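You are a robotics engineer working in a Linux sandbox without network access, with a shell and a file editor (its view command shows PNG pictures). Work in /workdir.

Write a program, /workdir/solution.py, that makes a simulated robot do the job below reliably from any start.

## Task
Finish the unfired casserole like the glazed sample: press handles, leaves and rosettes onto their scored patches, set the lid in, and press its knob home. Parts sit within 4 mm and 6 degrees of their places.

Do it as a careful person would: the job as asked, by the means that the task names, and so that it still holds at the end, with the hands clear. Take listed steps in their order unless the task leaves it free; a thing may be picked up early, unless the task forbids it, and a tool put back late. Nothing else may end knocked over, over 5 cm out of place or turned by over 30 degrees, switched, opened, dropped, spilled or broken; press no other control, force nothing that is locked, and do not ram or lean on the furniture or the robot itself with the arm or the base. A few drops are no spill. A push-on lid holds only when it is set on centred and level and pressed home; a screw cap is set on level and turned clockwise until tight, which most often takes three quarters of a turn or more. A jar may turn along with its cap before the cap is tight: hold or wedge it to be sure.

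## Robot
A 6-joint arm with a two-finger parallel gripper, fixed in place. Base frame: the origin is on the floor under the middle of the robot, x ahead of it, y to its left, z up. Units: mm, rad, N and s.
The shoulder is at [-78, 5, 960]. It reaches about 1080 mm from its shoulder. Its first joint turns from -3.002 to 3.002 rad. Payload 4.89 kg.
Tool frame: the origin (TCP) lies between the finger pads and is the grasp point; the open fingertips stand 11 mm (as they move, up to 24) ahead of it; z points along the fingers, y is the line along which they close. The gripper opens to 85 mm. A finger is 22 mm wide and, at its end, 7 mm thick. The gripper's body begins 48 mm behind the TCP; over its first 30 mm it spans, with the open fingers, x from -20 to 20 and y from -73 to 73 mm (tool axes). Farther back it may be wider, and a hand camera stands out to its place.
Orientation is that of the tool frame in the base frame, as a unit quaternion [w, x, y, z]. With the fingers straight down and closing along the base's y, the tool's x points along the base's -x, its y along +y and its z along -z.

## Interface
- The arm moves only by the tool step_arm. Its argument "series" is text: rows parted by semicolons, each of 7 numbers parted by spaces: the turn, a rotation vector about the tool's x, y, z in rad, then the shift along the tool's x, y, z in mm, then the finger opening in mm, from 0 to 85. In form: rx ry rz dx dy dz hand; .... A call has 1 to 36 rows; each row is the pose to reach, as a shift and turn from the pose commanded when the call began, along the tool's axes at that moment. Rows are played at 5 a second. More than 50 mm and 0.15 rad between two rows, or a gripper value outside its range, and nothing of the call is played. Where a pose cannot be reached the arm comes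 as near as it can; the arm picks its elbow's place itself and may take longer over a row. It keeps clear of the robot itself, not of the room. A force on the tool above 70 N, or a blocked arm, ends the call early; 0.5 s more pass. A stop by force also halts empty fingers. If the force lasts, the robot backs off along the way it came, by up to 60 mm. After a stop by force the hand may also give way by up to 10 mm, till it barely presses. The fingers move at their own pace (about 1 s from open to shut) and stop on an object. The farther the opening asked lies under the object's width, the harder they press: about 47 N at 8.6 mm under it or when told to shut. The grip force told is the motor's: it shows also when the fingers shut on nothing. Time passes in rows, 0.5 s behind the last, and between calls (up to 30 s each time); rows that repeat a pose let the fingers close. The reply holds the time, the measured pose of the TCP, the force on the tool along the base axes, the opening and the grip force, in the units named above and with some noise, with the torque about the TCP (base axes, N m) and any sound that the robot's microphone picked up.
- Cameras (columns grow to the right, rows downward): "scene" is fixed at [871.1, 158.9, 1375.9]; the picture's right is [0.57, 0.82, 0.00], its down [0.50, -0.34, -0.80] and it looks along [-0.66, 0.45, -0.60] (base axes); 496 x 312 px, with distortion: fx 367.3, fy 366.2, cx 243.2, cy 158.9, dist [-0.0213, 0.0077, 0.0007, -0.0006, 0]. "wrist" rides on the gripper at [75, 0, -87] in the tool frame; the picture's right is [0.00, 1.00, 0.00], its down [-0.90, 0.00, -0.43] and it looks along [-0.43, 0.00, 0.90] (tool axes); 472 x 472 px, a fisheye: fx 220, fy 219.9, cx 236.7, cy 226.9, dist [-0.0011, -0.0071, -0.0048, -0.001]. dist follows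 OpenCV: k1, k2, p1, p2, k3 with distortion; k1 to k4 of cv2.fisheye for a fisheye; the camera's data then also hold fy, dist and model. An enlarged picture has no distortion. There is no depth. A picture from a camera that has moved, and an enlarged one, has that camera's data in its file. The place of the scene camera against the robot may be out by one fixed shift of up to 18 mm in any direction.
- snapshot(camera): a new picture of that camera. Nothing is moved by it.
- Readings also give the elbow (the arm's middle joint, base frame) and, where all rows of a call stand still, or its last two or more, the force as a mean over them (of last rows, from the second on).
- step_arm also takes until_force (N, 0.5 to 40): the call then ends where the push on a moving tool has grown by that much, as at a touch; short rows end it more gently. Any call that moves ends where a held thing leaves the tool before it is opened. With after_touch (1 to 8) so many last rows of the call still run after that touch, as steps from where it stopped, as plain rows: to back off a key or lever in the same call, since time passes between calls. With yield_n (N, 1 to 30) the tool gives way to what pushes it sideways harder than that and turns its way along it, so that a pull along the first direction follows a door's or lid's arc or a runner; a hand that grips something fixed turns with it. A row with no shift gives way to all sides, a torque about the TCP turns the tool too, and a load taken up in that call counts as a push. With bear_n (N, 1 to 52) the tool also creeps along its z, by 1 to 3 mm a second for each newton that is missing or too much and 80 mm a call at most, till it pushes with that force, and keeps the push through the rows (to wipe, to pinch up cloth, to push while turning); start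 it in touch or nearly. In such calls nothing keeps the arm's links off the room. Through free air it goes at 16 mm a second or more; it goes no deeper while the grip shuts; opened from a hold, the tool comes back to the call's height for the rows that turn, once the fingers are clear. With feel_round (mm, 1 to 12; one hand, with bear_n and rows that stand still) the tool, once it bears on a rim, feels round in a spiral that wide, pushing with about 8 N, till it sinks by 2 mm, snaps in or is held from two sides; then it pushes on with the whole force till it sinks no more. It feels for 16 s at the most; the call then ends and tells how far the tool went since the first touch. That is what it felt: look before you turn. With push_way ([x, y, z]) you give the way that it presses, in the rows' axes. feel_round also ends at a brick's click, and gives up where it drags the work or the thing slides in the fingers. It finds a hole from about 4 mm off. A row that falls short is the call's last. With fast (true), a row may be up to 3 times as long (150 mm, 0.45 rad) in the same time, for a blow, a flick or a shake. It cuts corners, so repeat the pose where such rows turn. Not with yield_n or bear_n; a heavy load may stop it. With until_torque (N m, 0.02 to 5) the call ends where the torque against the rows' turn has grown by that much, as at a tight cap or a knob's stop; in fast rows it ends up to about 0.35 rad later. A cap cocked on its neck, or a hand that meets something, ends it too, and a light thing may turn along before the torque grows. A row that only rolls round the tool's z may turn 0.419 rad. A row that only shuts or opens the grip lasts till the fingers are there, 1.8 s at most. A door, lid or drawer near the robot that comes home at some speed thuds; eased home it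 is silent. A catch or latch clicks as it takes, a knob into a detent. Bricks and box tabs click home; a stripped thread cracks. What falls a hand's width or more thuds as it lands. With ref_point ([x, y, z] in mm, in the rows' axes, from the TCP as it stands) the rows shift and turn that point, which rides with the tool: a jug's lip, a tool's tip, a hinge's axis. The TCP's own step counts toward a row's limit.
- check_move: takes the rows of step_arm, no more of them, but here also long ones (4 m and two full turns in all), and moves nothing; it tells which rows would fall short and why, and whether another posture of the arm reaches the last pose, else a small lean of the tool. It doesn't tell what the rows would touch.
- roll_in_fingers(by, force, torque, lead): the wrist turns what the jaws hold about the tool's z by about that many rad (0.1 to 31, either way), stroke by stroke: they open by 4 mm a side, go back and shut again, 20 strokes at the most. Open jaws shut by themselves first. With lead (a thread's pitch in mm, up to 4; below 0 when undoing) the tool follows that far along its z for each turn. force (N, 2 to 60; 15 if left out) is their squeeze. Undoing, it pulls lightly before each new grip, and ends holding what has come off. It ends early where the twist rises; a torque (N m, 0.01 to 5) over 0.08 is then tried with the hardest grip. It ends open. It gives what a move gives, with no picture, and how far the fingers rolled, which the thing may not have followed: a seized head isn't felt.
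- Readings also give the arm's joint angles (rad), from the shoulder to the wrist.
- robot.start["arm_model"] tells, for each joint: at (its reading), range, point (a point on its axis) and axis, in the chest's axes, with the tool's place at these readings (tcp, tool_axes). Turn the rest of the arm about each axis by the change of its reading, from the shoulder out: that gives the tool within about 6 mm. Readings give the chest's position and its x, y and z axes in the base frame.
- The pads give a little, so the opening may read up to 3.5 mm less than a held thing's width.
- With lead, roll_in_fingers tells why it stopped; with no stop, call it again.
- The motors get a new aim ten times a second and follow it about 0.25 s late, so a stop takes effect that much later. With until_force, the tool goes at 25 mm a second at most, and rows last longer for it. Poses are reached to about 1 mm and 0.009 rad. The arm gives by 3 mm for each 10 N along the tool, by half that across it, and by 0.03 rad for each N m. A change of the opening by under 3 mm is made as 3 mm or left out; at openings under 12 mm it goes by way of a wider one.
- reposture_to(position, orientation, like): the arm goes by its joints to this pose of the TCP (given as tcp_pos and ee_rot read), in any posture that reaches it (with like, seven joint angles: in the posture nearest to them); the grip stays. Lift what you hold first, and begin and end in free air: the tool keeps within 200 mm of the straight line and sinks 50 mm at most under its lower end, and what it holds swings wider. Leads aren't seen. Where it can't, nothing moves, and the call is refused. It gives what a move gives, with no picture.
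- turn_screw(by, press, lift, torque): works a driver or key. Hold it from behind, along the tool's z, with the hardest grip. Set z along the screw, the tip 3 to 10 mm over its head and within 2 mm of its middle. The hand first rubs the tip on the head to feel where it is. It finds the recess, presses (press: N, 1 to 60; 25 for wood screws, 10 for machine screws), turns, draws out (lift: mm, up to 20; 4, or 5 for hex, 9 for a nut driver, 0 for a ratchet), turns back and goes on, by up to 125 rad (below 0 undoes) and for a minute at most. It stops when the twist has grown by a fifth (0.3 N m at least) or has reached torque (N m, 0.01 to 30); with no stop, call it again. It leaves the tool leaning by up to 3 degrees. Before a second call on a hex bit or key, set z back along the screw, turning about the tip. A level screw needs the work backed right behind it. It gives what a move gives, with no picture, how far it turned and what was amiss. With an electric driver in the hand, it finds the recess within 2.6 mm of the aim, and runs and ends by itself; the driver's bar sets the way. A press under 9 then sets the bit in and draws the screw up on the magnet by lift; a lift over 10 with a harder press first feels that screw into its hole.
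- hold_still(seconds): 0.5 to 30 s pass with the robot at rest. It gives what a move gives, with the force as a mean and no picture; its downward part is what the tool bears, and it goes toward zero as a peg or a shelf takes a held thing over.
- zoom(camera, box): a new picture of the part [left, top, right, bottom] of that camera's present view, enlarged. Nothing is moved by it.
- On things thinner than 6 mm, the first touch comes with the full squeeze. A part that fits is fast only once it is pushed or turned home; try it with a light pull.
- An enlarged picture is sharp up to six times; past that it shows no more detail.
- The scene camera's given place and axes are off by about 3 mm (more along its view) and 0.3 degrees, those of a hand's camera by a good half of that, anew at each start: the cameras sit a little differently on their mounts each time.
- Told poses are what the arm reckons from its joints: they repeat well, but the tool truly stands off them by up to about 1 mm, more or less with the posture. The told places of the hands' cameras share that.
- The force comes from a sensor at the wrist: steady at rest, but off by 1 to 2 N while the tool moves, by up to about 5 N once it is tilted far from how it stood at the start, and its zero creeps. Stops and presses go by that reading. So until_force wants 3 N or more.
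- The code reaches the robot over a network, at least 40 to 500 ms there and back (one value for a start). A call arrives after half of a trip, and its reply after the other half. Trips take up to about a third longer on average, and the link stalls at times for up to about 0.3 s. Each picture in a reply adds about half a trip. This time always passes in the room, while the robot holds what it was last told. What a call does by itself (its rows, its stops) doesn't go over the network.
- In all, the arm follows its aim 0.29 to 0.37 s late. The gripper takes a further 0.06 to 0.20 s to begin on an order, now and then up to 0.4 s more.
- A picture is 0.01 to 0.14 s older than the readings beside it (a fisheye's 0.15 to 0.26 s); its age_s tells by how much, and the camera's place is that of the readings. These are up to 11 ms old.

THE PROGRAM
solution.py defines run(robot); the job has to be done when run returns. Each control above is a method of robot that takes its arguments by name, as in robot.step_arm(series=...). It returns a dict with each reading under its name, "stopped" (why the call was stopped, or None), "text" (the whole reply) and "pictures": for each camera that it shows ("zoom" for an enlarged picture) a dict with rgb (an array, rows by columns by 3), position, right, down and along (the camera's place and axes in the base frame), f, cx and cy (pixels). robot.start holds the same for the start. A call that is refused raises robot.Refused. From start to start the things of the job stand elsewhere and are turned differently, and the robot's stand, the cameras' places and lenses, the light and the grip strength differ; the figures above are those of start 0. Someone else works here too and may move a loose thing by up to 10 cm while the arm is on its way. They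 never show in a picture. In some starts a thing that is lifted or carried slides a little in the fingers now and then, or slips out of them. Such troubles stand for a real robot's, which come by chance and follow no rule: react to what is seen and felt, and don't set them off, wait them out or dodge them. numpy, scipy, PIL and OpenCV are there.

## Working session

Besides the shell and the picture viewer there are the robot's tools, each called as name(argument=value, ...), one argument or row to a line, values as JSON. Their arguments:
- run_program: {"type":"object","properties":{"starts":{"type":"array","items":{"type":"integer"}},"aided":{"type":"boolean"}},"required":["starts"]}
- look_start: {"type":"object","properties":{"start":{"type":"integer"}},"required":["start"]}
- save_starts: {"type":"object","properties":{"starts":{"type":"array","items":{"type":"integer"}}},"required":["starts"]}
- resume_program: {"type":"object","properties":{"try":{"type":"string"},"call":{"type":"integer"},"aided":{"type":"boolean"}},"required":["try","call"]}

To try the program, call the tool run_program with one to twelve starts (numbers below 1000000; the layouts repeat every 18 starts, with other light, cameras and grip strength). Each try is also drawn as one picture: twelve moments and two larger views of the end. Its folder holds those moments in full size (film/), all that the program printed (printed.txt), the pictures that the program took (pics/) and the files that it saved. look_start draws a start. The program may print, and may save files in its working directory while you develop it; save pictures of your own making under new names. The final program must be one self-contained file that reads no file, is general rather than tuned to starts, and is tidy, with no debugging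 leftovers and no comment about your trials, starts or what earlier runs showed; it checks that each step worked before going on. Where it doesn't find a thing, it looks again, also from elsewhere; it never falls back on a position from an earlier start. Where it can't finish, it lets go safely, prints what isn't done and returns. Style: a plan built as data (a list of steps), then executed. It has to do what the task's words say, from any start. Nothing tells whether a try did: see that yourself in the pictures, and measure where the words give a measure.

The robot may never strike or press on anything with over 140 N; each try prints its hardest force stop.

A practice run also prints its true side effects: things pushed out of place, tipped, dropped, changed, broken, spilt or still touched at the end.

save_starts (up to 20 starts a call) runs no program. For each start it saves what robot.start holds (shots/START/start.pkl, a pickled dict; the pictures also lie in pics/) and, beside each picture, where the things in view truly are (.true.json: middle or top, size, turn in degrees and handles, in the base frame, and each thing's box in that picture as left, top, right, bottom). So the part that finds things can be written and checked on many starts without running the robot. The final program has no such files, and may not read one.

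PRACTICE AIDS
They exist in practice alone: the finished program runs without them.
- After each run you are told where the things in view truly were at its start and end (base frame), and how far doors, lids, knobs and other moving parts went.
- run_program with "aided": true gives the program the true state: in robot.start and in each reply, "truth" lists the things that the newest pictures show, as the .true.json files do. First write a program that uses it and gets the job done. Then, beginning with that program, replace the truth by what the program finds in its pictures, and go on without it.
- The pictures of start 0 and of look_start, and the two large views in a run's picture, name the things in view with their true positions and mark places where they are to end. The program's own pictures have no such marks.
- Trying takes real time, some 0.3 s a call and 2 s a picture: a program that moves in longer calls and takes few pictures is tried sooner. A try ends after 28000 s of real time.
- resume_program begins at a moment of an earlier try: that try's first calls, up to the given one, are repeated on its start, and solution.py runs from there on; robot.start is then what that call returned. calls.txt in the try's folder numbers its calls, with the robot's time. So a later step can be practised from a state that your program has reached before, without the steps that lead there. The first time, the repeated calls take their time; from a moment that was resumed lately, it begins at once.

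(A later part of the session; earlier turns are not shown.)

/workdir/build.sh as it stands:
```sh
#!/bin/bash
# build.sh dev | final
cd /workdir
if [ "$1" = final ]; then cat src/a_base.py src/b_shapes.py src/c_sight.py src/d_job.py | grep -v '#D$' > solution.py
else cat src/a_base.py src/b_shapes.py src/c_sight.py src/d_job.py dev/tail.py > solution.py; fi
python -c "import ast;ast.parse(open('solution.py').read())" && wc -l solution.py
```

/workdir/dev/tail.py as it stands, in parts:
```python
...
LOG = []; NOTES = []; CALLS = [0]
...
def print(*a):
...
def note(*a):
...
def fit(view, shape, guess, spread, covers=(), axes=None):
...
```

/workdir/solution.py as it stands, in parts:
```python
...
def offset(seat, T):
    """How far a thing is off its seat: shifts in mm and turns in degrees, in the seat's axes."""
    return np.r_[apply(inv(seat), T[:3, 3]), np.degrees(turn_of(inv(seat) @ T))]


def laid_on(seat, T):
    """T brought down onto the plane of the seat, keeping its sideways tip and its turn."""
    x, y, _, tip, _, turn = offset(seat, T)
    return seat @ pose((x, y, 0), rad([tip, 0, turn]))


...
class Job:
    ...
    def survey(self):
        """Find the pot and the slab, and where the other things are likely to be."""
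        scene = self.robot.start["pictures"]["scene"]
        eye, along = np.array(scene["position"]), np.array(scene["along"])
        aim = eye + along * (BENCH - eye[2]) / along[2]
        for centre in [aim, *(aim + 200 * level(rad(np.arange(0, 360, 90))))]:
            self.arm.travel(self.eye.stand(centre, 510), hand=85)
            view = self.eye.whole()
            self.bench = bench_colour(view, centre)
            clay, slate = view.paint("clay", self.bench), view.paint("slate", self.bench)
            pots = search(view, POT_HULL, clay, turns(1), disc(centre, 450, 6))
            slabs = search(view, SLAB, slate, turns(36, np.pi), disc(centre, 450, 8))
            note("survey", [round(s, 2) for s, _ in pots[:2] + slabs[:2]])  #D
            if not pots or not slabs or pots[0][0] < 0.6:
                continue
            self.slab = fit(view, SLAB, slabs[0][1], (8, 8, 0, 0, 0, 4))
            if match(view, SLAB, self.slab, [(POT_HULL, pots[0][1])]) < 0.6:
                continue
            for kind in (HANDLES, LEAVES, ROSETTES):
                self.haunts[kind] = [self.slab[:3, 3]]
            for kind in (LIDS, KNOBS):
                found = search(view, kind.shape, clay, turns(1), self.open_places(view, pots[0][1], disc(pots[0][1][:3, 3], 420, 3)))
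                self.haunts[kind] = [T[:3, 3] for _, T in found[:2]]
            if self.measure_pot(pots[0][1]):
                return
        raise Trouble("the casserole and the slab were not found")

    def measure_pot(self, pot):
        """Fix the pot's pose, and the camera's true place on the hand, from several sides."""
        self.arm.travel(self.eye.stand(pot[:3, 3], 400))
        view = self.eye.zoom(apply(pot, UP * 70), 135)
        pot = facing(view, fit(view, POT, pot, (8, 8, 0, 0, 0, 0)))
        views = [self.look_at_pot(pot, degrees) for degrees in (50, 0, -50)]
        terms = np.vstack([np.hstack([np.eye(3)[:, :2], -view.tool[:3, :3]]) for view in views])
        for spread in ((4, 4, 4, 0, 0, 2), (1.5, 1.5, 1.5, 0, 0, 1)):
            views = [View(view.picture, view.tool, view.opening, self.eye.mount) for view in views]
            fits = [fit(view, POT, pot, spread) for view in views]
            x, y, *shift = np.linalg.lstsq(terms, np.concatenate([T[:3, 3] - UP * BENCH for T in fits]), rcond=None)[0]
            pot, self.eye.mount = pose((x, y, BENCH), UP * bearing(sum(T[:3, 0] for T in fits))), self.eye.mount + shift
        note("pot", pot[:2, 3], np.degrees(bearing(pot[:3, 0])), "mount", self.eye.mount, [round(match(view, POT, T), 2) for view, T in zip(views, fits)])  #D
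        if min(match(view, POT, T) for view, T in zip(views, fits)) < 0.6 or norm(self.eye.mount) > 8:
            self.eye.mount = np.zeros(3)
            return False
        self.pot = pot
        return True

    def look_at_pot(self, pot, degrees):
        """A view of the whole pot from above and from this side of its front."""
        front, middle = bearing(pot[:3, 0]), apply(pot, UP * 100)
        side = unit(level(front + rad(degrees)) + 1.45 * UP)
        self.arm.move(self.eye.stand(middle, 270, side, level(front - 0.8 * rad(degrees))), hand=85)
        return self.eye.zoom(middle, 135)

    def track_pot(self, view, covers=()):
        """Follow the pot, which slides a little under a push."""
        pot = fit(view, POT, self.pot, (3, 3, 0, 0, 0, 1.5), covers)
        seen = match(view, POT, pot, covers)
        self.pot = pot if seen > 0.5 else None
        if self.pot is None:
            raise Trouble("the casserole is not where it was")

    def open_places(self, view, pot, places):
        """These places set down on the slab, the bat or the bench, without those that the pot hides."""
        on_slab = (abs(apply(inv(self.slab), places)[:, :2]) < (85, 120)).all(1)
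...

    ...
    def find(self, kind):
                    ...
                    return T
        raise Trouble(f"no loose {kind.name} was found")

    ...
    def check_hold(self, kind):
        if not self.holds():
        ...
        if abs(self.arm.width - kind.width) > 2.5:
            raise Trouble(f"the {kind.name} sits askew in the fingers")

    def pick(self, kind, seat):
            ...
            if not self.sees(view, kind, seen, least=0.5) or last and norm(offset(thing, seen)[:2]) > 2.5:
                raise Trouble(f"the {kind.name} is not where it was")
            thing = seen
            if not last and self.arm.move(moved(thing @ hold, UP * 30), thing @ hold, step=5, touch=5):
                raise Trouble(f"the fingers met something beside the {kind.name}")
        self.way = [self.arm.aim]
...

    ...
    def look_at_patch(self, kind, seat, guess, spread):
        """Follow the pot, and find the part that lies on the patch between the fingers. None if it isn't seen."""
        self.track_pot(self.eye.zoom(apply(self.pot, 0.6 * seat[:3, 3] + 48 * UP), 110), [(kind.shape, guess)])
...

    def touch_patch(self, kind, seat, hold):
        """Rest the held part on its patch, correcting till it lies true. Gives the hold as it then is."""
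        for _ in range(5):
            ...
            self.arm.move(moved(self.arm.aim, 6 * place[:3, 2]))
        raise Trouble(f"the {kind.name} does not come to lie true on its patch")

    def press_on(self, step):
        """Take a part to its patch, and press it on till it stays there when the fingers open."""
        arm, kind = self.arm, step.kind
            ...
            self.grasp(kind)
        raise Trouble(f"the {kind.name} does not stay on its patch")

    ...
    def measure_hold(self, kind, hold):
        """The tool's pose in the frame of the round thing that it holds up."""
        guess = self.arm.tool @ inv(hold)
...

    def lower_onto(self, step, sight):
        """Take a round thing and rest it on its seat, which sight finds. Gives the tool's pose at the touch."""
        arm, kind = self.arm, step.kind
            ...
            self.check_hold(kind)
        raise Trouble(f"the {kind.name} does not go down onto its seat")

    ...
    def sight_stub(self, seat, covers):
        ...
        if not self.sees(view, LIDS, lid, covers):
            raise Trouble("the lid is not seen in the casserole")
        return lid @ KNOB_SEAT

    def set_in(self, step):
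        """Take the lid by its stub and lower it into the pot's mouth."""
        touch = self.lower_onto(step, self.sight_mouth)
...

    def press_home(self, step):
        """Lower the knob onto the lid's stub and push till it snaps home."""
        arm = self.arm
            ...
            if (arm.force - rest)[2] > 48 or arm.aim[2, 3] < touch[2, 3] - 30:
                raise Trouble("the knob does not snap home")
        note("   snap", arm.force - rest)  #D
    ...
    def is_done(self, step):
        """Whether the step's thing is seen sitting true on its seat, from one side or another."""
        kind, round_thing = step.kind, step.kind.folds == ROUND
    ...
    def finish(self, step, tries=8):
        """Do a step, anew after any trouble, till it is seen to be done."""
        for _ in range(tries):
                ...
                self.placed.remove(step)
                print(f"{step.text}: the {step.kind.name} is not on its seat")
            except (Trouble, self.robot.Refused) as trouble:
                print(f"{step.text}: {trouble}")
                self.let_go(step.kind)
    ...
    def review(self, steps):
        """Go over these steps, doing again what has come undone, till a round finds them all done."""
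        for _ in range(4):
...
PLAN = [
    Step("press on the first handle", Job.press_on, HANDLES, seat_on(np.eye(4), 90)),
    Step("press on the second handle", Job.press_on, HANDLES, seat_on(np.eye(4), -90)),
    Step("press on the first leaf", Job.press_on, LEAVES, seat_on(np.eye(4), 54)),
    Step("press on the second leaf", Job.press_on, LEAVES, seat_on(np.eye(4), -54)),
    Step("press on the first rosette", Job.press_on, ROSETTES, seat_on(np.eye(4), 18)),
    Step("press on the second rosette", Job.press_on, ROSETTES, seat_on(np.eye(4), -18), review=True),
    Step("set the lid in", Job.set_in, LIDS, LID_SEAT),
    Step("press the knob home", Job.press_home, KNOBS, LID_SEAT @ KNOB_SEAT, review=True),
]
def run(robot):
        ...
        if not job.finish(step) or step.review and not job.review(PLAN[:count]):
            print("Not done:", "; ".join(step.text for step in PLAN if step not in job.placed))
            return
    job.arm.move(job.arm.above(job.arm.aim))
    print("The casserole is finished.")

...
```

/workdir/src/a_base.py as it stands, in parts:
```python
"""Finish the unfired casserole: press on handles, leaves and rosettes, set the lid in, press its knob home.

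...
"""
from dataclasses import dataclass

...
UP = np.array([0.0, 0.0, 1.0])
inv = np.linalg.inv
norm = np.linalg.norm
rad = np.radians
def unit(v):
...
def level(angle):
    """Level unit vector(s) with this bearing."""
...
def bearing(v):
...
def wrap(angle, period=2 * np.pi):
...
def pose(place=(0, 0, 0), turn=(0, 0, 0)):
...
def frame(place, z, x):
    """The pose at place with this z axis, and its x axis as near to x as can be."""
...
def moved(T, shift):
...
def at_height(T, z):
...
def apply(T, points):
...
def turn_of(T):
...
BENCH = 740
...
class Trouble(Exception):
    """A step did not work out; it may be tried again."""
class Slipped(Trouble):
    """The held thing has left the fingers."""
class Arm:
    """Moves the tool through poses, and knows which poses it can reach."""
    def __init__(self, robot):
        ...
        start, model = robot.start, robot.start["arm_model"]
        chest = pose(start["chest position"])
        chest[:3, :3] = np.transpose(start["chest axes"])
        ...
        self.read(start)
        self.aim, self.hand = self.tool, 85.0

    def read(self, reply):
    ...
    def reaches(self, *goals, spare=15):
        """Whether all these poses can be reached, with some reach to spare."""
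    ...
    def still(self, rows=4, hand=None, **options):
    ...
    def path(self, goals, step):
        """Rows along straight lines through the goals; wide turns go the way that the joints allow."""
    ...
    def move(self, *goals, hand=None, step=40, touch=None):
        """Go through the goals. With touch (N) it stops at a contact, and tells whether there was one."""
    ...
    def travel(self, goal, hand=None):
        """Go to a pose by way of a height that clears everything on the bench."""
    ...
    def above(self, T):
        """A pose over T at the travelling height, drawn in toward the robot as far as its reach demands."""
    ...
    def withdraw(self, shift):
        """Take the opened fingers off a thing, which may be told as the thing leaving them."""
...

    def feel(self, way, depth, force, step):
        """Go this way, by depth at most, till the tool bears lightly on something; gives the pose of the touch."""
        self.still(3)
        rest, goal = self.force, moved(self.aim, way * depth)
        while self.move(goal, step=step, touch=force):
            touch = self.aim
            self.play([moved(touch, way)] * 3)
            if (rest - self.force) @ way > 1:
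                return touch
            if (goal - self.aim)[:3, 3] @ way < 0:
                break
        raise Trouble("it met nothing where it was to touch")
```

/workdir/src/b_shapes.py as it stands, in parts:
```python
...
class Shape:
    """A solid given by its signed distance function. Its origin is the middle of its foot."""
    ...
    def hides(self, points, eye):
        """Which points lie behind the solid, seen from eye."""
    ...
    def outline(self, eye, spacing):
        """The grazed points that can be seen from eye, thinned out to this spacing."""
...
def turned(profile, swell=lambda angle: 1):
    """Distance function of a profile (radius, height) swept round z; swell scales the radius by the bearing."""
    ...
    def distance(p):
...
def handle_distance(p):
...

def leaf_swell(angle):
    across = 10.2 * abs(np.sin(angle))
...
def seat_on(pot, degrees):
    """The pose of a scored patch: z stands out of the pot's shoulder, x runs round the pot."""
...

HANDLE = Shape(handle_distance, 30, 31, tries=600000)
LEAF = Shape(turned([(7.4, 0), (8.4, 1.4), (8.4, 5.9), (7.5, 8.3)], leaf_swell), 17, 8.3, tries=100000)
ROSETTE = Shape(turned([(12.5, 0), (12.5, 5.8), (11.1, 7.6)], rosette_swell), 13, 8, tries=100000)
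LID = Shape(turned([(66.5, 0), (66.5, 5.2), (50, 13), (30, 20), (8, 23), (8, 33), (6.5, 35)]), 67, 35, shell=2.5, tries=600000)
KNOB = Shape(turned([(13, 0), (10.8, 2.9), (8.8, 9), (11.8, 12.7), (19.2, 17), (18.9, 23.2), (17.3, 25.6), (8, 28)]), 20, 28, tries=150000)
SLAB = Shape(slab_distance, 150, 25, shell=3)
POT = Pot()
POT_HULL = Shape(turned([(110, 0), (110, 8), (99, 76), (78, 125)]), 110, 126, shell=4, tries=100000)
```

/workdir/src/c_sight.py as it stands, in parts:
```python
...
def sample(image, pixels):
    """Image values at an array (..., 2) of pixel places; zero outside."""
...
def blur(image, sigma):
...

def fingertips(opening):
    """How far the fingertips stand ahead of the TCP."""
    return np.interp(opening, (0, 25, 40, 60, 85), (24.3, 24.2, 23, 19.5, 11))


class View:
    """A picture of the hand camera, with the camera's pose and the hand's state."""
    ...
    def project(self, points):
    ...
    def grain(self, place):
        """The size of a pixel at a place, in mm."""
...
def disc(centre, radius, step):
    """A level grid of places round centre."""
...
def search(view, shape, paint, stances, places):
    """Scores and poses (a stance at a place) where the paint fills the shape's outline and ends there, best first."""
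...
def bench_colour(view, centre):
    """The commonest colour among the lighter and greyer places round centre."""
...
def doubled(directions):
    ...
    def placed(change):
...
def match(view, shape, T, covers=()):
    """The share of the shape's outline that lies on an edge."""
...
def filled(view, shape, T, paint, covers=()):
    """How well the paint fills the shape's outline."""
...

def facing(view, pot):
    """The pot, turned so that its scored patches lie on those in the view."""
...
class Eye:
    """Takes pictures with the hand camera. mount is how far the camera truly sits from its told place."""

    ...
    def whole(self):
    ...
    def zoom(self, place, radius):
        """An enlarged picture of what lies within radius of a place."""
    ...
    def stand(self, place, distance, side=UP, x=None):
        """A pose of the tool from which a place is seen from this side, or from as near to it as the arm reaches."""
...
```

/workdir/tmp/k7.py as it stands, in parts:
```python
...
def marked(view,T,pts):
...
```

```bash
cd /workdir && cp -r src tmp/src_055 && python - <<'E'
def edit(p,*pairs):
    s=open(p).read()
    for a,b in pairs:
        assert s.count(a)==1,(p,a,s.count(a))
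        s=s.replace(a,b)
    open(p,'w').write(s)
s=open('src/a_base.py').read(); i=s.index('    def feel(self')
s=s[:i]+'''    def feel(self, way, depth, force, step):
        """Go this way, by depth at most, till the tool bears lightly on something; gives the pose of the touch."""
        self.still(3)
        self.rest, goal = self.force, moved(self.aim, way * depth)
        while self.move(goal, step=step, touch=force):
            touch = self.aim
            self.play([moved(touch, way)] * 3)
            if self.push(way) > 1:
                return touch
            if (goal - self.aim)[:3, 3] @ way < 0:
                break
        raise Trouble("it met nothing where it was to touch")

    def push(self, way):
        """How much harder the tool pushes this way than before it last felt for something."""
        return (self.rest - self.force) @ way

    def bear(self, way, force):
        """Creep on from a touch, by a few mm at most, till the tool pushes with this force."""
        for _ in range(6):
            if self.push(way) < force:
                self.play([moved(self.aim, way / 2)] * 3)
'''
s=s.replace('self.aim, self.hand = self.tool, 85.0','self.aim, self.hand, self.rest = self.tool, 85.0, self.force')
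s=s.replace('from dataclasses import dataclass','from dataclasses import dataclass, replace')
open('src/a_base.py','w').write(s)
edit('src/b_shapes.py',
('''def leaf_swell(angle):''','''def lying_handle_distance(p):
    return handle_distance(apply(inv(frame((-15, 0, 8.1), (1, 0, -0.093), (0, 1, 0))), p))


def leaf_swell(angle):'''),
('''HANDLE = Shape(handle_distance, 30, 31, tries=600000)
''','''HANDLE = Shape(handle_distance, 30, 31, tries=600000)
LYING_HANDLE = Shape(lying_handle_distance, 33, 16.2, tries=500000)
'''),
('''POT_HULL = Shape(turned([(110, 0), (110, 8), (99, 76), (78, 125)]), 110, 126, shell=4, tries=100000)
''','''POT_HULL = Shape(turned([(110, 0), (110, 8), (99, 76), (78, 125)]), 110, 126, shell=4, tries=100000)
VEIN = np.linspace((-10, 0, 8.3), (10, 0, 8.3), 40)
BOSS = 4.2 * level(np.linspace(0, 2 * np.pi, 40)) + 7.6 * UP


def fingertips(opening):
    """How far the fingertips stand ahead of the TCP."""
    return np.interp(opening, (0, 25, 40, 60, 85), (24.3, 24.2, 23, 19.5, 11))


def hand_outline(opening):
    """Points round the gripper and its camera in the tool's frame, with a little to spare."""
    backs = np.arange(0, 200, 8)
    half_x = np.interp(backs, (0, 40, 70, 105, 115), (11, 15, 23, 23, 44))
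    half_y = np.interp(backs, (0, 44, 100, 125), (opening / 2 + 7, opening / 2 + 33, 70, 44))
    signs = [(x, y) for x in (-1, 0, 1) for y in (-1, 0, 1)]
    body = [np.column_stack([x * half_x, y * half_y, fingertips(opening) - backs]) for x, y in signs]
    return np.vstack([*body, *((81 + 20 * x, 20 * y, z) for x, y in signs for z in (-120, -80))])
'''))
edit('src/c_sight.py',
('''def fingertips(opening):
    """How far the fingertips stand ahead of the TCP."""
    return np.interp(opening, (0, 25, 40, 60, 85), (24.3, 24.2, 23, 19.5, 11))


''',''),
('''def facing(view, pot):''','''def marked(view, T, line):
    """How clearly a line drawn on the thing at pose T is seen."""
    pixels = view.project(apply(T, line))
    along, shifts = unit(np.gradient(pixels, axis=0)), disc(np.zeros(3), 1.2, 0.2)[:, None, :2] / view.grain(T[:3, 3])
    return -(sample(view.edges(1.2), pixels + shifts) * doubled(along)).sum(-1).mean(1).min()


def fit_in_gap(view, shape, guess, covers):
    """The pose, shifted level from guess, at which the shape stands out best from the dark gap round it."""
    points, _, outward = view.outline(shape, guess, covers)
    shifts, step = disc(np.zeros(3), 4, 0.2), outward * 0.6 / view.grain(guess[:3, 3])
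    pixels, light = view.project(apply(guess, points) + shifts[:, None]), blur(view.colour[..., 0], 1)
    return moved(guess, shifts[(sample(light, pixels - step) - sample(light, pixels + step)).sum(1).argmax()])


def facing(view, pot):'''))
E
cat > src/d_job.py <<'E'


# ---------------------------------------------------------------- the things and their places


@dataclass(frozen=True, eq=False)
class Kind:
    """A kind of loose thing as it lies, and how it is pinched."""
    name: str
    shape: Shape
    paint: str
    folds: int              # it looks the same this many ways round
    width: float            # across the pinch
    grip: float             # the opening asked to hold it
    ease: float             # the opening that frees it
    pinch: float            # the height of the pinch over its foot
    depth: float = 0        # how far the pinch lies behind the fingertips
    spot: tuple = (0, 0)    # how far the pinch lies along its x axis, and the degrees that it is turned from it
    sway: float = 0         # how far it may tip sideways on its foot, in degrees
    swivel: float = 0       # how far it may turn between the pads, in degrees
    mark: object = None     # a line that shows on its upper face alone

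    def base(self):
        """The pose of the point under the pinch, in the thing's frame."""
        return pose((self.spot[0], 0, 0), UP * rad(self.spot[1]))

    def hold(self, lean):
        """The tool's pose over the base; the tool leans about the line along which the fingers close."""
        corner = max(0, 11 * np.sin(lean) - self.depth)
        pinch = pose((-corner, 0, self.pinch + corner), (0, lean, 0))
        return pinch @ frame(UP * (fingertips(self.width) - self.depth), -UP, (1, 0, 0))

    def across(self, width, pinch, spot):
        """The same thing, pinched in another way."""
        return replace(self, width=width, grip=width - 3.2, ease=width + 7, pinch=pinch, depth=0, spot=spot)

    def stances(self):
        return turns(24 // self.folds if self.folds < ROUND else 1, 2 * np.pi / self.folds)

    def middle(self, T):
        return apply(T, UP * self.shape.height / 2)


def turns(count, whole=2 * np.pi):
    return [pose(turn=UP * whole * i / count) for i in range(count)]


ROUND = 12
HANDLES = Kind("handle", HANDLE, "clay", 2, width=11.2, grip=8.4, ease=15.4, pinch=25, depth=13, sway=4, swivel=0.7)
LEAVES = Kind("leaf", LEAF, "green", 2, width=16.8, grip=14, ease=22, pinch=2.2, swivel=2, mark=VEIN)
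ROSETTES = Kind("rosette", ROSETTE, "white", 8, width=24, grip=21, ease=27.4, pinch=2.8, swivel=3, mark=BOSS)
LIDS = Kind("lid", LID, "clay", ROUND, width=15.6, grip=0, ease=36, pinch=25)
KNOBS = Kind("knob", KNOB, "clay", ROUND, width=37.2, grip=0, ease=56, pinch=20, depth=10)

# How a part lies when it has fallen over, with the pinch by which it is turned up again.
FALLEN = {HANDLES: Kind("handle", LYING_HANDLE, "clay", 1, width=52.5, grip=49, ease=62, pinch=1.6),
          LEAVES: LEAVES.across(16.8, 1.6, (0, 0)),
          ROSETTES: ROSETTES.across(24, 1.6, (0, 0))}

# The pinches by which a part may be fetched from an awkward place.
PINCHES = {HANDLES: [HANDLES, HANDLES.across(57, 4, (0, 90))],
           FALLEN[HANDLES]: [FALLEN[HANDLES].across(width, 2, (x, degrees))
                             for width, x, degrees in ((57, -2, 0), (57, -2, 180), (16, 7.5, 90), (16, 7.5, -90))],
           **dict.fromkeys((LEAVES, FALLEN[LEAVES]), [LEAVES, LEAVES.across(30.5, 2, (0, 90))]),
           **dict.fromkeys((ROSETTES, FALLEN[ROSETTES]), [FALLEN[ROSETTES]])}

LID_SEAT = pose(UP * 116)
KNOB_SEAT = pose(UP * 23)


def offset(seat, T):
    """How far a thing is off its seat: shifts in mm and turns in degrees, in the seat's axes."""
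    return np.r_[apply(inv(seat), T[:3, 3]), np.degrees(turn_of(inv(seat) @ T))]


def laid_on(seat, T):
    """T brought down onto the plane of the seat, keeping its sideways tip and its turn."""
    x, y, _, tip, _, turn = offset(seat, T)
    return seat @ pose((x, y, 0), rad([tip, 0, turn]))


# ---------------------------------------------------------------- the job


class Job:
    def __init__(self, robot):
        self.robot, self.arm = robot, Arm(robot)
        self.eye = Eye(robot, self.arm)
        self.pot = self.slab = self.bench = None
        self.haunts = {}    # for each kind, where to look for it first
        self.misses = []    # where a thing seen from afar was not there on a closer look
        self.held = None    # the kind of what is in the fingers
        self.way = []       # the poses through which it was carried
        self.placed = []    # the steps whose things were left on their seats
        self.tried = 0      # how often a step has been begun

    # ---- finding

    def survey(self):
        """Find the pot and the slab, and where the other things are likely to be."""
        scene = self.robot.start["pictures"]["scene"]
        eye, along = np.array(scene["position"]), np.array(scene["along"])
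        aim = eye + along * (BENCH - eye[2]) / along[2]
        for centre in [aim, *(aim + 200 * level(rad(np.arange(0, 360, 90))))]:
            self.arm.travel(self.eye.stand(centre, 510), hand=85)
            view = self.eye.whole()
            self.bench = bench_colour(view, centre)
            clay, slate = view.paint("clay", self.bench), view.paint("slate", self.bench)
            pots = search(view, POT_HULL, clay, turns(1), disc(centre, 450, 6))
            slabs = search(view, SLAB, slate, turns(36, np.pi), disc(centre, 450, 8))
            note("survey", [round(s, 2) for s, _ in pots[:2] + slabs[:2]])  #D
            if not pots or not slabs or pots[0][0] < 0.6:
                continue
            pot, self.slab = pots[0][1], fit(view, SLAB, slabs[0][1], (8, 8, 0, 0, 0, 4))
            if match(view, SLAB, self.slab, [(POT_HULL, pot)]) < 0.6:
                continue
            for kind in (HANDLES, LEAVES, ROSETTES):
                self.haunts[kind] = [self.slab[:3, 3]]
            places = self.open_places(view, pot, disc(pot[:3, 3], 420, 3))
            for kind in (LIDS, KNOBS):
                self.haunts[kind] = [T[:3, 3] for _, T in search(view, kind.shape, clay, turns(1), places)[:2]]
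                note("  ", kind.name, *(p[:2] for p in self.haunts[kind]))  #D
            if self.measure_pot(pot):
                return
        raise Trouble("the casserole and the slab were not found")

    def measure_pot(self, pot):
        """Fix the pot's pose, and the camera's true place on the hand, from several sides."""
        self.arm.travel(self.eye.stand(pot[:3, 3], 400))
        view = self.eye.zoom(apply(pot, UP * 70), 135)
        pot = facing(view, fit(view, POT, pot, (8, 8, 0, 0, 0, 0)))
        views = [self.look_at_pot(pot, degrees) for degrees in (50, 0, -50)]
        terms = np.vstack([np.hstack([np.eye(3)[:, :2], -view.tool[:3, :3]]) for view in views])
        for spread in ((4, 4, 4, 0, 0, 2), (1.5, 1.5, 1.5, 0, 0, 1)):
            views = [View(view.picture, view.tool, view.opening, self.eye.mount) for view in views]
            fits = [fit(view, POT, pot, spread) for view in views]
            places = np.concatenate([T[:3, 3] - UP * BENCH for T in fits])
            x, y, *shift = np.linalg.lstsq(terms, places, rcond=None)[0]
            pot = pose((x, y, BENCH), UP * bearing(sum(T[:3, 0] for T in fits)))
            self.eye.mount = self.eye.mount + shift
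        note("pot", pot[:2, 3], np.degrees(bearing(pot[:3, 0])), "mount", self.eye.mount, [round(match(view, POT, T), 2) for view, T in zip(views, fits)])  #D
        if min(match(view, POT, T) for view, T in zip(views, fits)) < 0.6 or norm(self.eye.mount) > 10:
            self.eye.mount = np.zeros(3)
            return False
        self.pot = pot
        return True

    def look_at_pot(self, pot, degrees):
        """A view of the whole pot from above and from this side of its front."""
        front, middle = bearing(pot[:3, 0]), apply(pot, UP * 100)
        side = unit(level(front + rad(degrees)) + 1.45 * UP)
        self.arm.move(self.eye.stand(middle, 270, side, level(front - 0.8 * rad(degrees))), hand=85)
        return self.eye.zoom(middle, 135)

    def track_pot(self, view, covers=()):
        """Follow the pot, which slides a little under a push."""
        pot = fit(view, POT, self.pot, (3, 3, 0, 0, 0, 1.5), covers)
        self.pot = pot if match(view, POT, pot, covers) > 0.5 else None
        if self.pot is None:
            raise Trouble("the casserole is not where it was")

    def open_places(self, view, pot, places):
        """These places set down on the slab, the bat or the bench, without those that the pot hides."""
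        on_slab = (abs(apply(inv(self.slab), places)[:, :2]) < (85, 120)).all(1)
        on_bat = norm(apply(inv(pot), places)[:, :2], axis=1) < 110
        places = np.column_stack([places[:, :2], BENCH + 25 * on_slab + 8.2 * on_bat])
        return places[~POT_HULL.hides(apply(inv(pot), places + 10 * UP), apply(inv(pot), view.eye))]

    def sees(self, view, kind, T, covers=(), least=0.58):
        edges = match(view, kind.shape, T, covers)
        paint = filled(view, kind.shape, T, view.paint(kind.paint, self.bench, shaded=True), covers)
        view.picture["log"]["seen"] = edges, paint  #D
        return edges > least and paint > 0.3

    def look_for(self, kind, centre, radius):
        """A loose thing of this kind near a place: how it lies and its pose, or None."""
        self.arm.travel(self.eye.stand(centre, 400), hand=85)
        wide = self.eye.zoom(centre, max(radius, 100))
        places = self.open_places(wide, self.pot, disc(centre, radius, 2.5))
        for form in [kind] + [FALLEN[HANDLES]] * (kind is HANDLES):
            for _, guess in search(wide, form.shape, wide.paint(kind.paint, self.bench), form.stances(), places):
                if sum(norm(guess[:3, 3] - miss) < 8 for miss in self.misses) > 2:
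                    continue
                view = self.eye.zoom(form.middle(guess), form.shape.radius + 25)
                thing = fit(view, form.shape, guess, (3, 3, 0, 0, 0, 8 * (kind.folds < ROUND)))
                if self.sees(view, form, thing, least=0.75):
                    upturned = kind.mark is not None and marked(view, thing, kind.mark) < 0.22
                    note("  ", "found", form.name, thing[:3, 3], np.degrees(bearing(thing[:3, 0])), form is kind, -1 if kind.mark is None else marked(view, thing, kind.mark))  #D
                    return FALLEN[kind] if upturned else form, thing
        return None

    def find(self, kind):
        """Look for a loose thing of this kind where it is likely to be, then all round the pot."""
        ring = self.pot[:3, 3] + 220 * level(bearing(self.pot[:3, 0]) + rad([0, 60, -60, 120, -120]))
        for centre in [*self.haunts[kind], *ring]:
            found = self.look_for(kind, centre, 195)
            if found:
                return found
        raise Trouble(f"no loose {kind.name} was found")

    def free_place(self):
        """The place on the slab that is farthest from the parts on it."""
        self.arm.travel(self.eye.stand(self.slab[:3, 3], 400), hand=85)
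        view, grid = self.eye.zoom(self.slab[:3, 3], 170), disc(UP * 25, 150, 4)
        paint = np.max([view.paint(kind.paint, self.bench) for kind in FALLEN], axis=0)
        top, inner = (apply(self.slab, grid[(abs(grid[:, :2]) < half).all(1)]) for half in ((78, 113), (50, 75)))
        parts = top[sample(blur(paint, 2), view.project(top)) > 0.5]
        room = norm(inner[:, None] - parts, axis=2).min(1, initial=75)
        return inner[np.argmax(room - 0.05 * norm(inner - self.slab[:3, 3], axis=1))]

    # ---- taking and carrying

    def is_clear(self, tool, opening, spare=0.5):
        """Whether the hand keeps off the slab, the pot and what has been put on it."""
        solids = [(SLAB, self.slab), (POT, self.pot), *((step.kind.shape, self.pot @ step.seat) for step in self.placed)]
        hand = apply(tool, hand_outline(opening))
        return all(shape.distance(apply(inv(T), hand)).min() > spare for shape, T in solids)

    def handiest(self, T, count, hold, rise, opening=None):
        """T turned by a count-th of a turn or several, to where the arm holds it best and can lift it; or None."""
        options = sorted((T @ turn for turn in turns(count)), key=lambda P: P[:3, 0] @ self.arm.outward(P[:3, 3]))
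        return next((P for P in options[:max(2, count // 2)]
                     if (opening is None or self.is_clear(P @ hold, opening))
                     and self.arm.reaches(P @ hold, P @ pose(UP * rise) @ hold)), None)

    def plan_hold(self, pinches, thing, seat):
        """A pinch, the hold with the least lean, and the base's poses at the thing and at the seat; or None."""
        for lean in rad([0, 10, 15, 20, 25, 30, 35]):
            for kind in pinches:
                hold, is_round = kind.hold(lean), kind.folds == ROUND
                start = self.handiest(thing @ kind.base(), kind.folds, hold, 145 if is_round else 60, kind.width + 14)
                end = self.handiest(seat @ kind.base(), ROUND if is_round else min(kind.folds, 2), hold, 45)
                if start is not None and end is not None:
                    return kind, hold, start, end
        return None

    def take(self, kind, hold, base):
        """Go down to a thing, looking at it twice on the way, and pinch it."""
        thing = base @ inv(kind.base())
        self.haunts[self.sought].insert(0, thing[:3, 3])
        self.arm.travel(moved(base @ hold, UP * 38), hand=kind.width + 14)
        for last in (False, True):
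            view = self.eye.zoom(kind.middle(thing), kind.shape.radius + 15)
            seen = fit(view, kind.shape, thing, (2.5, 2.5, 0, 0, 0, 4 * (kind.folds < ROUND)))
            if not self.sees(view, kind, seen, least=0.5) or last and norm(offset(thing, seen)[:2]) > 2.5:
                self.misses.append(thing[:3, 3])
                raise Trouble(f"the {kind.name} is not where it was")
            thing, goal = seen, seen @ kind.base() @ hold
            if not last and self.arm.move(moved(goal, UP * 30), goal, step=5, touch=5):
                raise Trouble(f"the fingers met something beside the {kind.name}")
        self.held, self.way = kind, [self.arm.aim]
        self.grasp()
        self.haunts[self.sought].pop(0)
        note(kind.name, "at", thing[:3, 3], "lean", np.degrees(np.arccos(-hold[2, 2])), self.arm.width, self.arm.squeeze)  #D

    def pick(self, step):
        """Find the step's thing and take it. Gives the tool's pose in its frame, and its seat in the pot's frame."""
        self.sought = kind = step.kind
        for _ in range(5):
            form, thing = self.find(kind)
            plan = self.plan_hold([kind], thing, self.pot @ step.seat) if form is kind else None
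            if plan:
                self.take(*plan[:3])
                return plan[1], inv(self.pot) @ plan[3]
            if kind not in FALLEN:
                break
            self.set_right(kind, form, thing)
        raise Trouble(f"the {kind.name} cannot be taken as it lies")

    def grasp(self):
        self.arm.still(6, self.held.grip)
        self.check_hold()

    def holds(self):
        return self.arm.squeeze > 8 and self.arm.width > self.arm.hand + 1

    def check_hold(self):
        if not self.holds():
            raise Slipped(f"the {self.held.name} is not in the fingers")
        if abs(self.arm.width - self.held.width) > 2.5:
            raise Trouble(f"the {self.held.name} sits askew in the fingers")

    def carry(self, *goals):
        self.way += goals
        self.arm.move(*goals, step=22)
        self.check_hold()

    def headroom(self, place):
        """The height at which the held part clears what stands near this place."""
        shape = self.held.shape
        if (abs(apply(inv(self.slab), place)[:2]) < np.add((85, 120), shape.radius + 35)).all():
            return BENCH + 37 + (HANDLE.height if self.sought is HANDLES else shape.height)
        gaps = [norm((place - spot)[:2]) - kind.shape.radius for kind in (LIDS, KNOBS) for spot in self.haunts[kind]]
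        return BENCH + (45 if min(gaps, default=0) < shape.radius + 45 else 16)

    def round_the_pot(self, hold, end, radius=None):
        """Poses of the tool that take the held part upright, low and round the pot's near side toward end."""
        arm, centre, start = self.arm, self.pot[:3, 3], self.arm.aim @ inv(hold)
        near = bearing(-arm.outward(centre))
        sides = [wrap(bearing(T[:3, 3] - centre) - near) for T in (start, end)]
        yaws = [wrap(bearing(T[:3, 0]) - bearing(-arm.outward(T[:3, 3]))) for T in (start, end)]
        radii = np.array([norm((T[:3, 3] - centre)[:2]) for T in (start, end)])
        route = [at_height(start, max(self.headroom(start[:3, 3]), start[2, 3] + 12)) @ hold]
        count = int(max(abs(sides[1] - sides[0]) / 0.12, abs(yaws[1] - yaws[0]) / 0.3)) + 2
        for side, yaw in zip(np.linspace(*sides, count)[1:], np.linspace(*yaws, count)[1:]):
            for radius in max(150, *(radii - 300 * abs(side - np.array(sides)))) + np.arange(0, 60, 6):
                place = centre + radius * level(near + side)
                tool = at_height(pose(place, UP * (bearing(-arm.outward(place)) + yaw)), self.headroom(place)) @ hold
                if self.is_clear(tool, self.held.width, spare=5):
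                    break
            route.append(tool)
        return route

    def leave(self, step=None):
        """Note that the fingers are about to let go, and of which step's thing on its seat."""
        self.held, self.way = None, []
        self.placed += [step] * (step is not None)

    def put_back(self):
        """Set what is held down where it was taken, and open the fingers."""
        arm, kind, way = self.arm, self.held, self.way
        self.leave()
        try:
            arm.still(6, kind.grip)
            if self.holds():
                nearest = np.argmin([norm(T[:3, 3] - arm.tool[:3, 3]) for T in way])
                arm.move(*way[nearest:0:-1], moved(way[0], 12 * UP), step=22)
                arm.move(moved(way[0], -10 * UP), step=2, touch=3)
        except Slipped:
            pass
        self.haunts[self.sought].insert(0, np.r_[arm.tool[:2, 3], BENCH])
        arm.still(4, kind.ease)

    def let_go(self):
        """Put down what is held, and lift the hand clear."""
        arm = self.arm
        try:
            if self.held:
                self.put_back()
            if arm.aim[2, 3] < BENCH + 200:
                arm.withdraw(-45 * arm.aim[:3, 2])
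            arm.move(arm.above(arm.aim))
        except (Trouble, self.robot.Refused) as trouble:
            print(f"letting go: {trouble}")

    # ---- parts that have fallen

    def set_right(self, kind, form, thing):
        """Fetch a part to a free place on the slab, and turn it up there if it has fallen over."""
        arm, place = self.arm, self.free_place()
        plan = self.plan_hold(PINCHES[form], thing, pose(place, UP * bearing(-arm.outward(place))))
        if plan is None:
            raise Trouble(f"the {kind.name} lies out of reach")
        pinch, hold, start, end = plan
        self.take(pinch, hold, start)
        self.carry(*self.round_the_pot(hold, end), moved(end, 12 * UP) @ hold)
        touch = arm.feel(-UP, 22, force=2.5, step=1)
        self.leave()
        self.haunts[kind].insert(0, place)
        arm.play([touch] * 5, pinch.ease)
        arm.withdraw(45 * UP)
        form, thing = self.look_for(kind, place, 20) or (kind, None)
        if form is not kind:
            self.turn_up(form, thing)

    def turn_up(self, form, thing):
        """Pinch a fallen part with the hand leaning low, and set it down with the hand leaning the other way round.

        A handle then stands on its feet. A flat part is let go on the move, so that it topples face up.
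        """
        arm, hold, flat = self.arm, form.hold(rad(46)), form.mark is not None
        base = self.handiest(thing, form.folds, hold, 60)
        if base is None:
            raise Trouble(f"the {form.name} cannot be turned up where it lies")
        self.take(form, hold, base)
        near, lean = -arm.outward(base[:3, 3]), rad(60 if flat else 49.3)
        back = np.cos(lean) * UP + np.sin(lean) * near
        down = frame(base[:3, 3] - 20 * flat * near + 30 * UP + fingertips(form.width) * back, -back, UP)
        self.carry(moved(arm.aim, 60 * UP), moved(down, 45 * UP), down)
        touch = arm.feel(-UP, 32, force=2.5, step=1)
        self.leave()
        rows = [moved(touch, flat * (1.5 * UP + 12 * near * i)) for i in range(6)]
        try:
            arm.play(rows, form.ease)
        except Slipped:
            pass
        arm.withdraw(20 * back + 40 * UP)

    # ---- handles, leaves and rosettes

    def look_at_patch(self, kind, seat, guess, spread):
        """Follow the pot, and find the part that lies on the patch between the fingers. None if it isn't seen."""
        self.track_pot(self.eye.zoom(apply(self.pot, 0.6 * seat[:3, 3] + 48 * UP), 110), [(kind.shape, guess)])
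        view = self.eye.zoom(kind.middle(self.pot @ seat), 40)
        part = fit(view, kind.shape, laid_on(self.pot @ seat, guess), spread)
        self.pot = fit(view, POT, self.pot, (1, 1, 0, 0, 0, 1), [(kind.shape, part)])
        return part if self.sees(view, kind, part) else None

    def touch_patch(self, kind, seat, hold):
        """Rest the held part on its patch, correcting till it lies true. Gives the hold as it then is."""
        arm = self.arm
        for _ in range(5):
            place = self.pot @ seat
            arm.move(place @ pose(8 * UP) @ hold)
            self.check_hold()
            arm.feel(-place[:3, 2], 18, force=2, step=0.5)
            part = self.look_at_patch(kind, seat, arm.tool @ inv(hold), (2.5, 1.5, 0, kind.sway, 0, kind.swivel))
            if part is None:
                raise Trouble(f"the {kind.name} sits askew in the fingers")
            hold, error = inv(part) @ arm.tool, offset(self.pot @ seat, part)
            note("   touch", error[[0, 1, 3, 5]], "proud", offset(place, arm.tool @ inv(self.nominal))[2])  #D
            if norm(error[:2]) < 1.7 and norm(error[3:]) < 3:
                return hold
            arm.move(moved(arm.aim, 6 * place[:3, 2]))
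        raise Trouble(f"the {kind.name} does not come to lie true on its patch")

    def stick(self, step, seat, nominal):
        """Press the held part on and ease the fingers. Gives the way back to it if it is seen to stay, after
        which the fingers are clear of it; a part that slides down onto the lower finger is pinched again."""
        arm, kind, hold = self.arm, step.kind, nominal
        for force in np.linspace(2.5, 6, 8):
            hold = self.touch_patch(kind, seat, hold)
            normal = (self.pot @ seat)[:3, 2]
            downhill = unit(normal * normal[2] - UP)
            arm.bear(-normal, force)
            note("   force", arm.push(-normal))  #D
            arm.play([arm.aim] * 5 + [moved(arm.aim, 2 * normal)] * 3 * (not kind.sway), kind.ease)
            play, centred = (arm.width - kind.width) / 2, laid_on(self.pot @ seat, arm.tool @ inv(hold))
            spread = (2.5, 2.5, 0, kind.sway, 0, 2 * kind.swivel)
            part = self.look_at_patch(kind, seat, moved(centred, downhill * play / 2), spread)
            if part is None:
                note("   unseen")  #D
                part = moved(centred, downhill * play)
            slide = (apply(part, UP * kind.pinch) - apply(centred, UP * kind.pinch)) @ downhill
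            error = offset(self.pot @ seat, part)
            note("   eased", error[[0, 1, 3, 5]], "gap", play - slide)  #D
            if play - slide > 0.8 and norm(error[:2]) < 2.7 and norm(error[3:]) < 4:
                self.leave(step)
                arm.withdraw(slide * downhill + normal)
                return
            proud = np.clip(offset(np.eye(4), hold @ inv(nominal))[2], -5, 5) if kind.sway else 0
            hold = pose(UP * proud) @ nominal
            across = apply(inv(self.pot @ seat) @ centred, UP * kind.pinch)[1]
            again = self.pot @ seat @ pose((error[0], across, 0.3)) @ hold
            arm.play(arm.path([again], 5) + [again] * 2)
            self.grasp()
        raise Trouble(f"the {kind.name} does not stay on its patch")

    def press_on(self, step):
        """Take a part to its patch, and press it on till it stays there when the fingers open."""
        hold, seat = self.pick(step)
        self.nominal = hold  #D
        over = self.pot @ seat @ pose(45 * UP)
        self.carry(*self.round_the_pot(hold, over), over @ hold)
        self.track_pot(self.eye.zoom(apply(self.pot, 0.6 * seat[:3, 3] + 48 * UP), 110), [(step.kind.shape, over)])
        self.stick(step, seat, hold)
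        self.arm.withdraw(45 * over[:3, 2])

    # ---- lid and knob

    def measure_hold(self, kind, hold):
        """The tool's pose in the frame of the round thing that it holds up."""
        guess = self.arm.tool @ inv(hold)
        view = self.eye.zoom(kind.middle(guess), kind.shape.radius + 15)
        thing = fit(view, kind.shape, guess, (3, 0.7, 3, 0, 4, 0), axes=guess @ pose(UP * kind.pinch))
        note("   in hand", offset(guess, thing)[:5])  #D
        if not self.sees(view, kind, thing):
            raise Trouble(f"the {kind.name} sits askew in the fingers")
        return inv(thing) @ self.arm.tool

    def lower_onto(self, step, sight):
        """Take a round thing and rest it on its seat, which sight finds. Gives the tool's pose at the touch."""
        arm, kind = self.arm, step.kind
        hold, seat = self.pick(step)
        over = self.pot @ seat @ pose(32 * UP)
        self.carry(at_height(arm.aim @ inv(hold), over[2, 3]) @ hold, over @ hold)
        for _ in range(4):
            hold = self.measure_hold(kind, hold)
            place = sight(seat, [(kind.shape, arm.tool @ inv(hold))])
            arm.move(place @ pose(18 * UP) @ hold)
            touch = arm.feel(-UP, 28, force=3, step=1.5)
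            note("   touch", offset(place, touch @ inv(hold))[:3])  #D
            if offset(place, touch @ inv(hold))[2] < 4:
                return touch
            arm.move(place @ pose(32 * UP) @ hold)
            self.check_hold()
        raise Trouble(f"the {kind.name} does not go down onto its seat")

    def sight_mouth(self, seat, covers):
        self.track_pot(self.eye.zoom(apply(self.pot, 100 * UP), 125), covers)
        return self.pot @ seat

    def sight_stub(self, seat, covers):
        self.sight_mouth(seat, covers + [(LID, self.pot @ LID_SEAT)])
        view, covers = self.eye.zoom(apply(self.pot, 125 * UP), 90), covers + [(POT, self.pot)]
        lid = fit_in_gap(view, LID, self.pot @ seat @ inv(KNOB_SEAT), covers)
        note("   lid", offset(self.pot @ seat, lid)[:2])  #D
        if not self.sees(view, LIDS, lid, covers):
            raise Trouble("the lid is not seen in the casserole")
        return lid @ KNOB_SEAT

    def set_in(self, step):
        """Take the lid by its stub and lower it into the pot's mouth."""
        touch = self.lower_onto(step, self.sight_mouth)
        self.leave(step)
        self.arm.play([touch] * 5, step.kind.ease)
        self.arm.withdraw(50 * UP)

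    def press_home(self, step):
        """Lower the knob onto the lid's stub and push till it snaps home."""
        arm = self.arm
        touch = self.lower_onto(step, self.sight_stub)
        while "snap" not in arm.play([moved(arm.aim, -2.5 * UP)] * 4)["text"]:
            if arm.push(-UP) > 55 or arm.aim[2, 3] < touch[2, 3] - 30:
                raise Trouble("the knob does not snap home")
        note("   snap", arm.push(-UP))  #D
        self.leave(step)
        arm.play([moved(touch, -2 * UP)] * 3)
        arm.still(4, step.kind.ease)
        arm.withdraw(50 * UP)

    # ---- checking

    def is_done(self, step):
        """Whether the step's thing is seen sitting true on its seat, from one side or another."""
        kind, is_round = step.kind, step.kind.folds == ROUND
        side = 0.55 * np.degrees(bearing(step.seat[:3, 3]))
        for degrees in (side, side - np.copysign(30, side)):
            self.track_pot(self.look_at_pot(self.pot, degrees))
            seat, covers = self.pot @ step.seat, [(POT, self.pot)] * is_round
            view = self.eye.zoom(kind.middle(seat), kind.shape.radius + 20)
            thing = fit(view, kind.shape, seat, (2, 2, 0, kind.sway / 3, 0, 3 * (not is_round)), covers)
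            error, seen = offset(seat, thing), self.sees(view, kind, thing, covers, 0.8 if kind is LIDS else 0.58)
            note("   check", error[[0, 1, 3, 5]], view.picture["log"]["seen"])  #D
            if seen and norm(error[:3]) < 4 and norm(error[3:]) < 6:
                return True
        return False

    def finish(self, step, tries=8):
        """Do a step, anew after any trouble, till it is seen to be done."""
        for _ in range(tries):
            try:
                if self.pot is None:
                    self.survey()
                if step not in self.placed:
                    self.tried += 1
                    step.action(self, step)
                if self.is_done(step):
                    return True
                self.placed.remove(step)
                print(f"{step.text}: the {step.kind.name} is not on its seat")
            except (Trouble, self.robot.Refused) as trouble:
                print(f"{step.text}: {trouble}")
                self.let_go()
        return False

    def review(self, steps):
        """Go over these steps, doing again what has come undone, till a round finds them all done."""
        for _ in range(4):
            before = self.tried
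            if not all(self.finish(step) for step in steps):
                break
            if self.tried == before:
                return True
        return False


@dataclass(frozen=True, eq=False)
class Step:
    text: str
    action: callable
    kind: Kind
    seat: np.ndarray        # in the pot's frame
    review: bool = False    # whether all the work so far is looked over after it


PLAN = [
    Step("press on the first handle", Job.press_on, HANDLES, seat_on(np.eye(4), 90)),
    Step("press on the second handle", Job.press_on, HANDLES, seat_on(np.eye(4), -90)),
    Step("press on the first leaf", Job.press_on, LEAVES, seat_on(np.eye(4), 54)),
    Step("press on the second leaf", Job.press_on, LEAVES, seat_on(np.eye(4), -54)),
    Step("press on the first rosette", Job.press_on, ROSETTES, seat_on(np.eye(4), 18)),
    Step("press on the second rosette", Job.press_on, ROSETTES, seat_on(np.eye(4), -18), review=True),
    Step("set the lid in", Job.set_in, LIDS, LID_SEAT),
    Step("press the knob home", Job.press_home, KNOBS, LID_SEAT @ KNOB_SEAT, review=True),
]


def run(robot):
    job = Job(robot)
    for count, step in enumerate(PLAN, 1):
        if not job.finish(step) or step.review and not job.review(PLAN[:count]):
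            print("Not done:", "; ".join(step.text for step in PLAN if step not in job.placed))
            return
    job.let_go()
    print("The casserole is finished.")
E
sed -i 's/^        self.held = None    # the kind of what is in the fingers/        self.sought = None  # the kind that the present step is about\n&/' src/d_job.py
./build.sh dev
cat > dev/xlib2.py <<'E'
def run(robot):
    """resume anywhere: lift the hand, survey anew, and go on with STEPS"""
    class R:
        def __getattr__(self, k):
            v = getattr(robot, k)
            if k == 'start':
                if not hasattr(R, 's'):
                    R.s = dict(robot.start); R.s['pictures'] = {c: robot.snapshot(camera=c)['pictures'][c] for c in ('scene', 'wrist')}
                return R.s
            if k == 'Refused': return v
            def call(**kw):
                CALLS[0] += 1; r = v(**kw)
                heard = [l for l in r['text'].split('\n') if 'heard' in l]
                if heard: note('     ', *heard)
                return r
            return call
    try: body(Job(R()))
    except Exception: print(traceback.format_exc()[-900:])
    finally: pickle.dump(LOG, open('log.pkl', 'wb')); open('notes.txt', 'w').write('\n'.join(NOTES) + '\n')
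E
cat > x.sh <<'E'
#!/bin/bash
cd /workdir; cat src/a_base.py src/b_shapes.py src/c_sight.py src/d_job.py dev/tail.py dev/xlib2.py > solution.py; echo "$1" >> solution.py
E
./x.sh 'def body(j):
    j.placed=PLAN[:5]; print(j.finish(PLAN[5],3))'; sed -n '153,157p' runs/047_start3/calls.txt
```

```text
1257 solution.py
153 365.7 s step_arm
154 367.9 s step_arm
155 370.0 s step_arm
156 372.1 s step_arm
157 375.5 s step_arm
```

resume_program(
  try="047_start3",
  call=157,
)

```text
start 3: the program ran to its end; ended at 642 s after 101 calls; force stops 0; side effects: none; picture: runs/058_start3/film.png
truly, at the start (base frame, mm): loop handle middle [491.0, 531.0, 780.0], turned 47.0 degrees; loop handle middle [549.0, 476.0, 780.0], turned 47.0 degrees; clay leaf middle [436.0, 473.0, 769.0], turned -43.0 degrees; clay leaf middle [494.0, 418.0, 769.0], turned -43.0 degrees; clay rosette middle [381.0, 414.0, 769.0], turned -43.0 degrees; clay rosette middle [439.0, 360.0, 769.0], turned -43.0 degrees; knobless lid middle [178.0, 781.0, 757.0], turned 127.0 degrees; clay knob middle [242.0, 463.0, 754.0], turned 2.0 degrees; slate slab middle [465.0, 445.0, 752.0], turned -43.0 degrees; red tape gun middle [633.0, 271.0, 769.0], turned 55.0 degrees; unfired casserole middle [315.0, 605.0, 803.0], turned -45.0 degrees
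truly, at the end (base frame, mm): 
truly, parts that move: brown carton left top flap turns from 90 (shut) to 0 (open) degrees: 0 at the start, 0 to 0 on the way, 0 at the end; brown carton left wall turns from 90 (shut) to 0 (open) degrees: 2 at the start, 2 to 2 on the way, 2 at the end; brown carton front top flap turns from 90 (shut) to 0 (open) degrees: 0 at the start, 0 to 0 on the way, 0 at the end; brown carton left bottom flap turns from 90 (shut) to 0 (open) degrees: 0 at the start, 0 to 0 on the way, 0 at the end
press on the second rosette: the rosette is not where it was #18 c43
press on the second rosette: the rosette is not where it was #27 c70
press on the second rosette: the rosette is not where it was #36 c97
0.00 #36 c99
```

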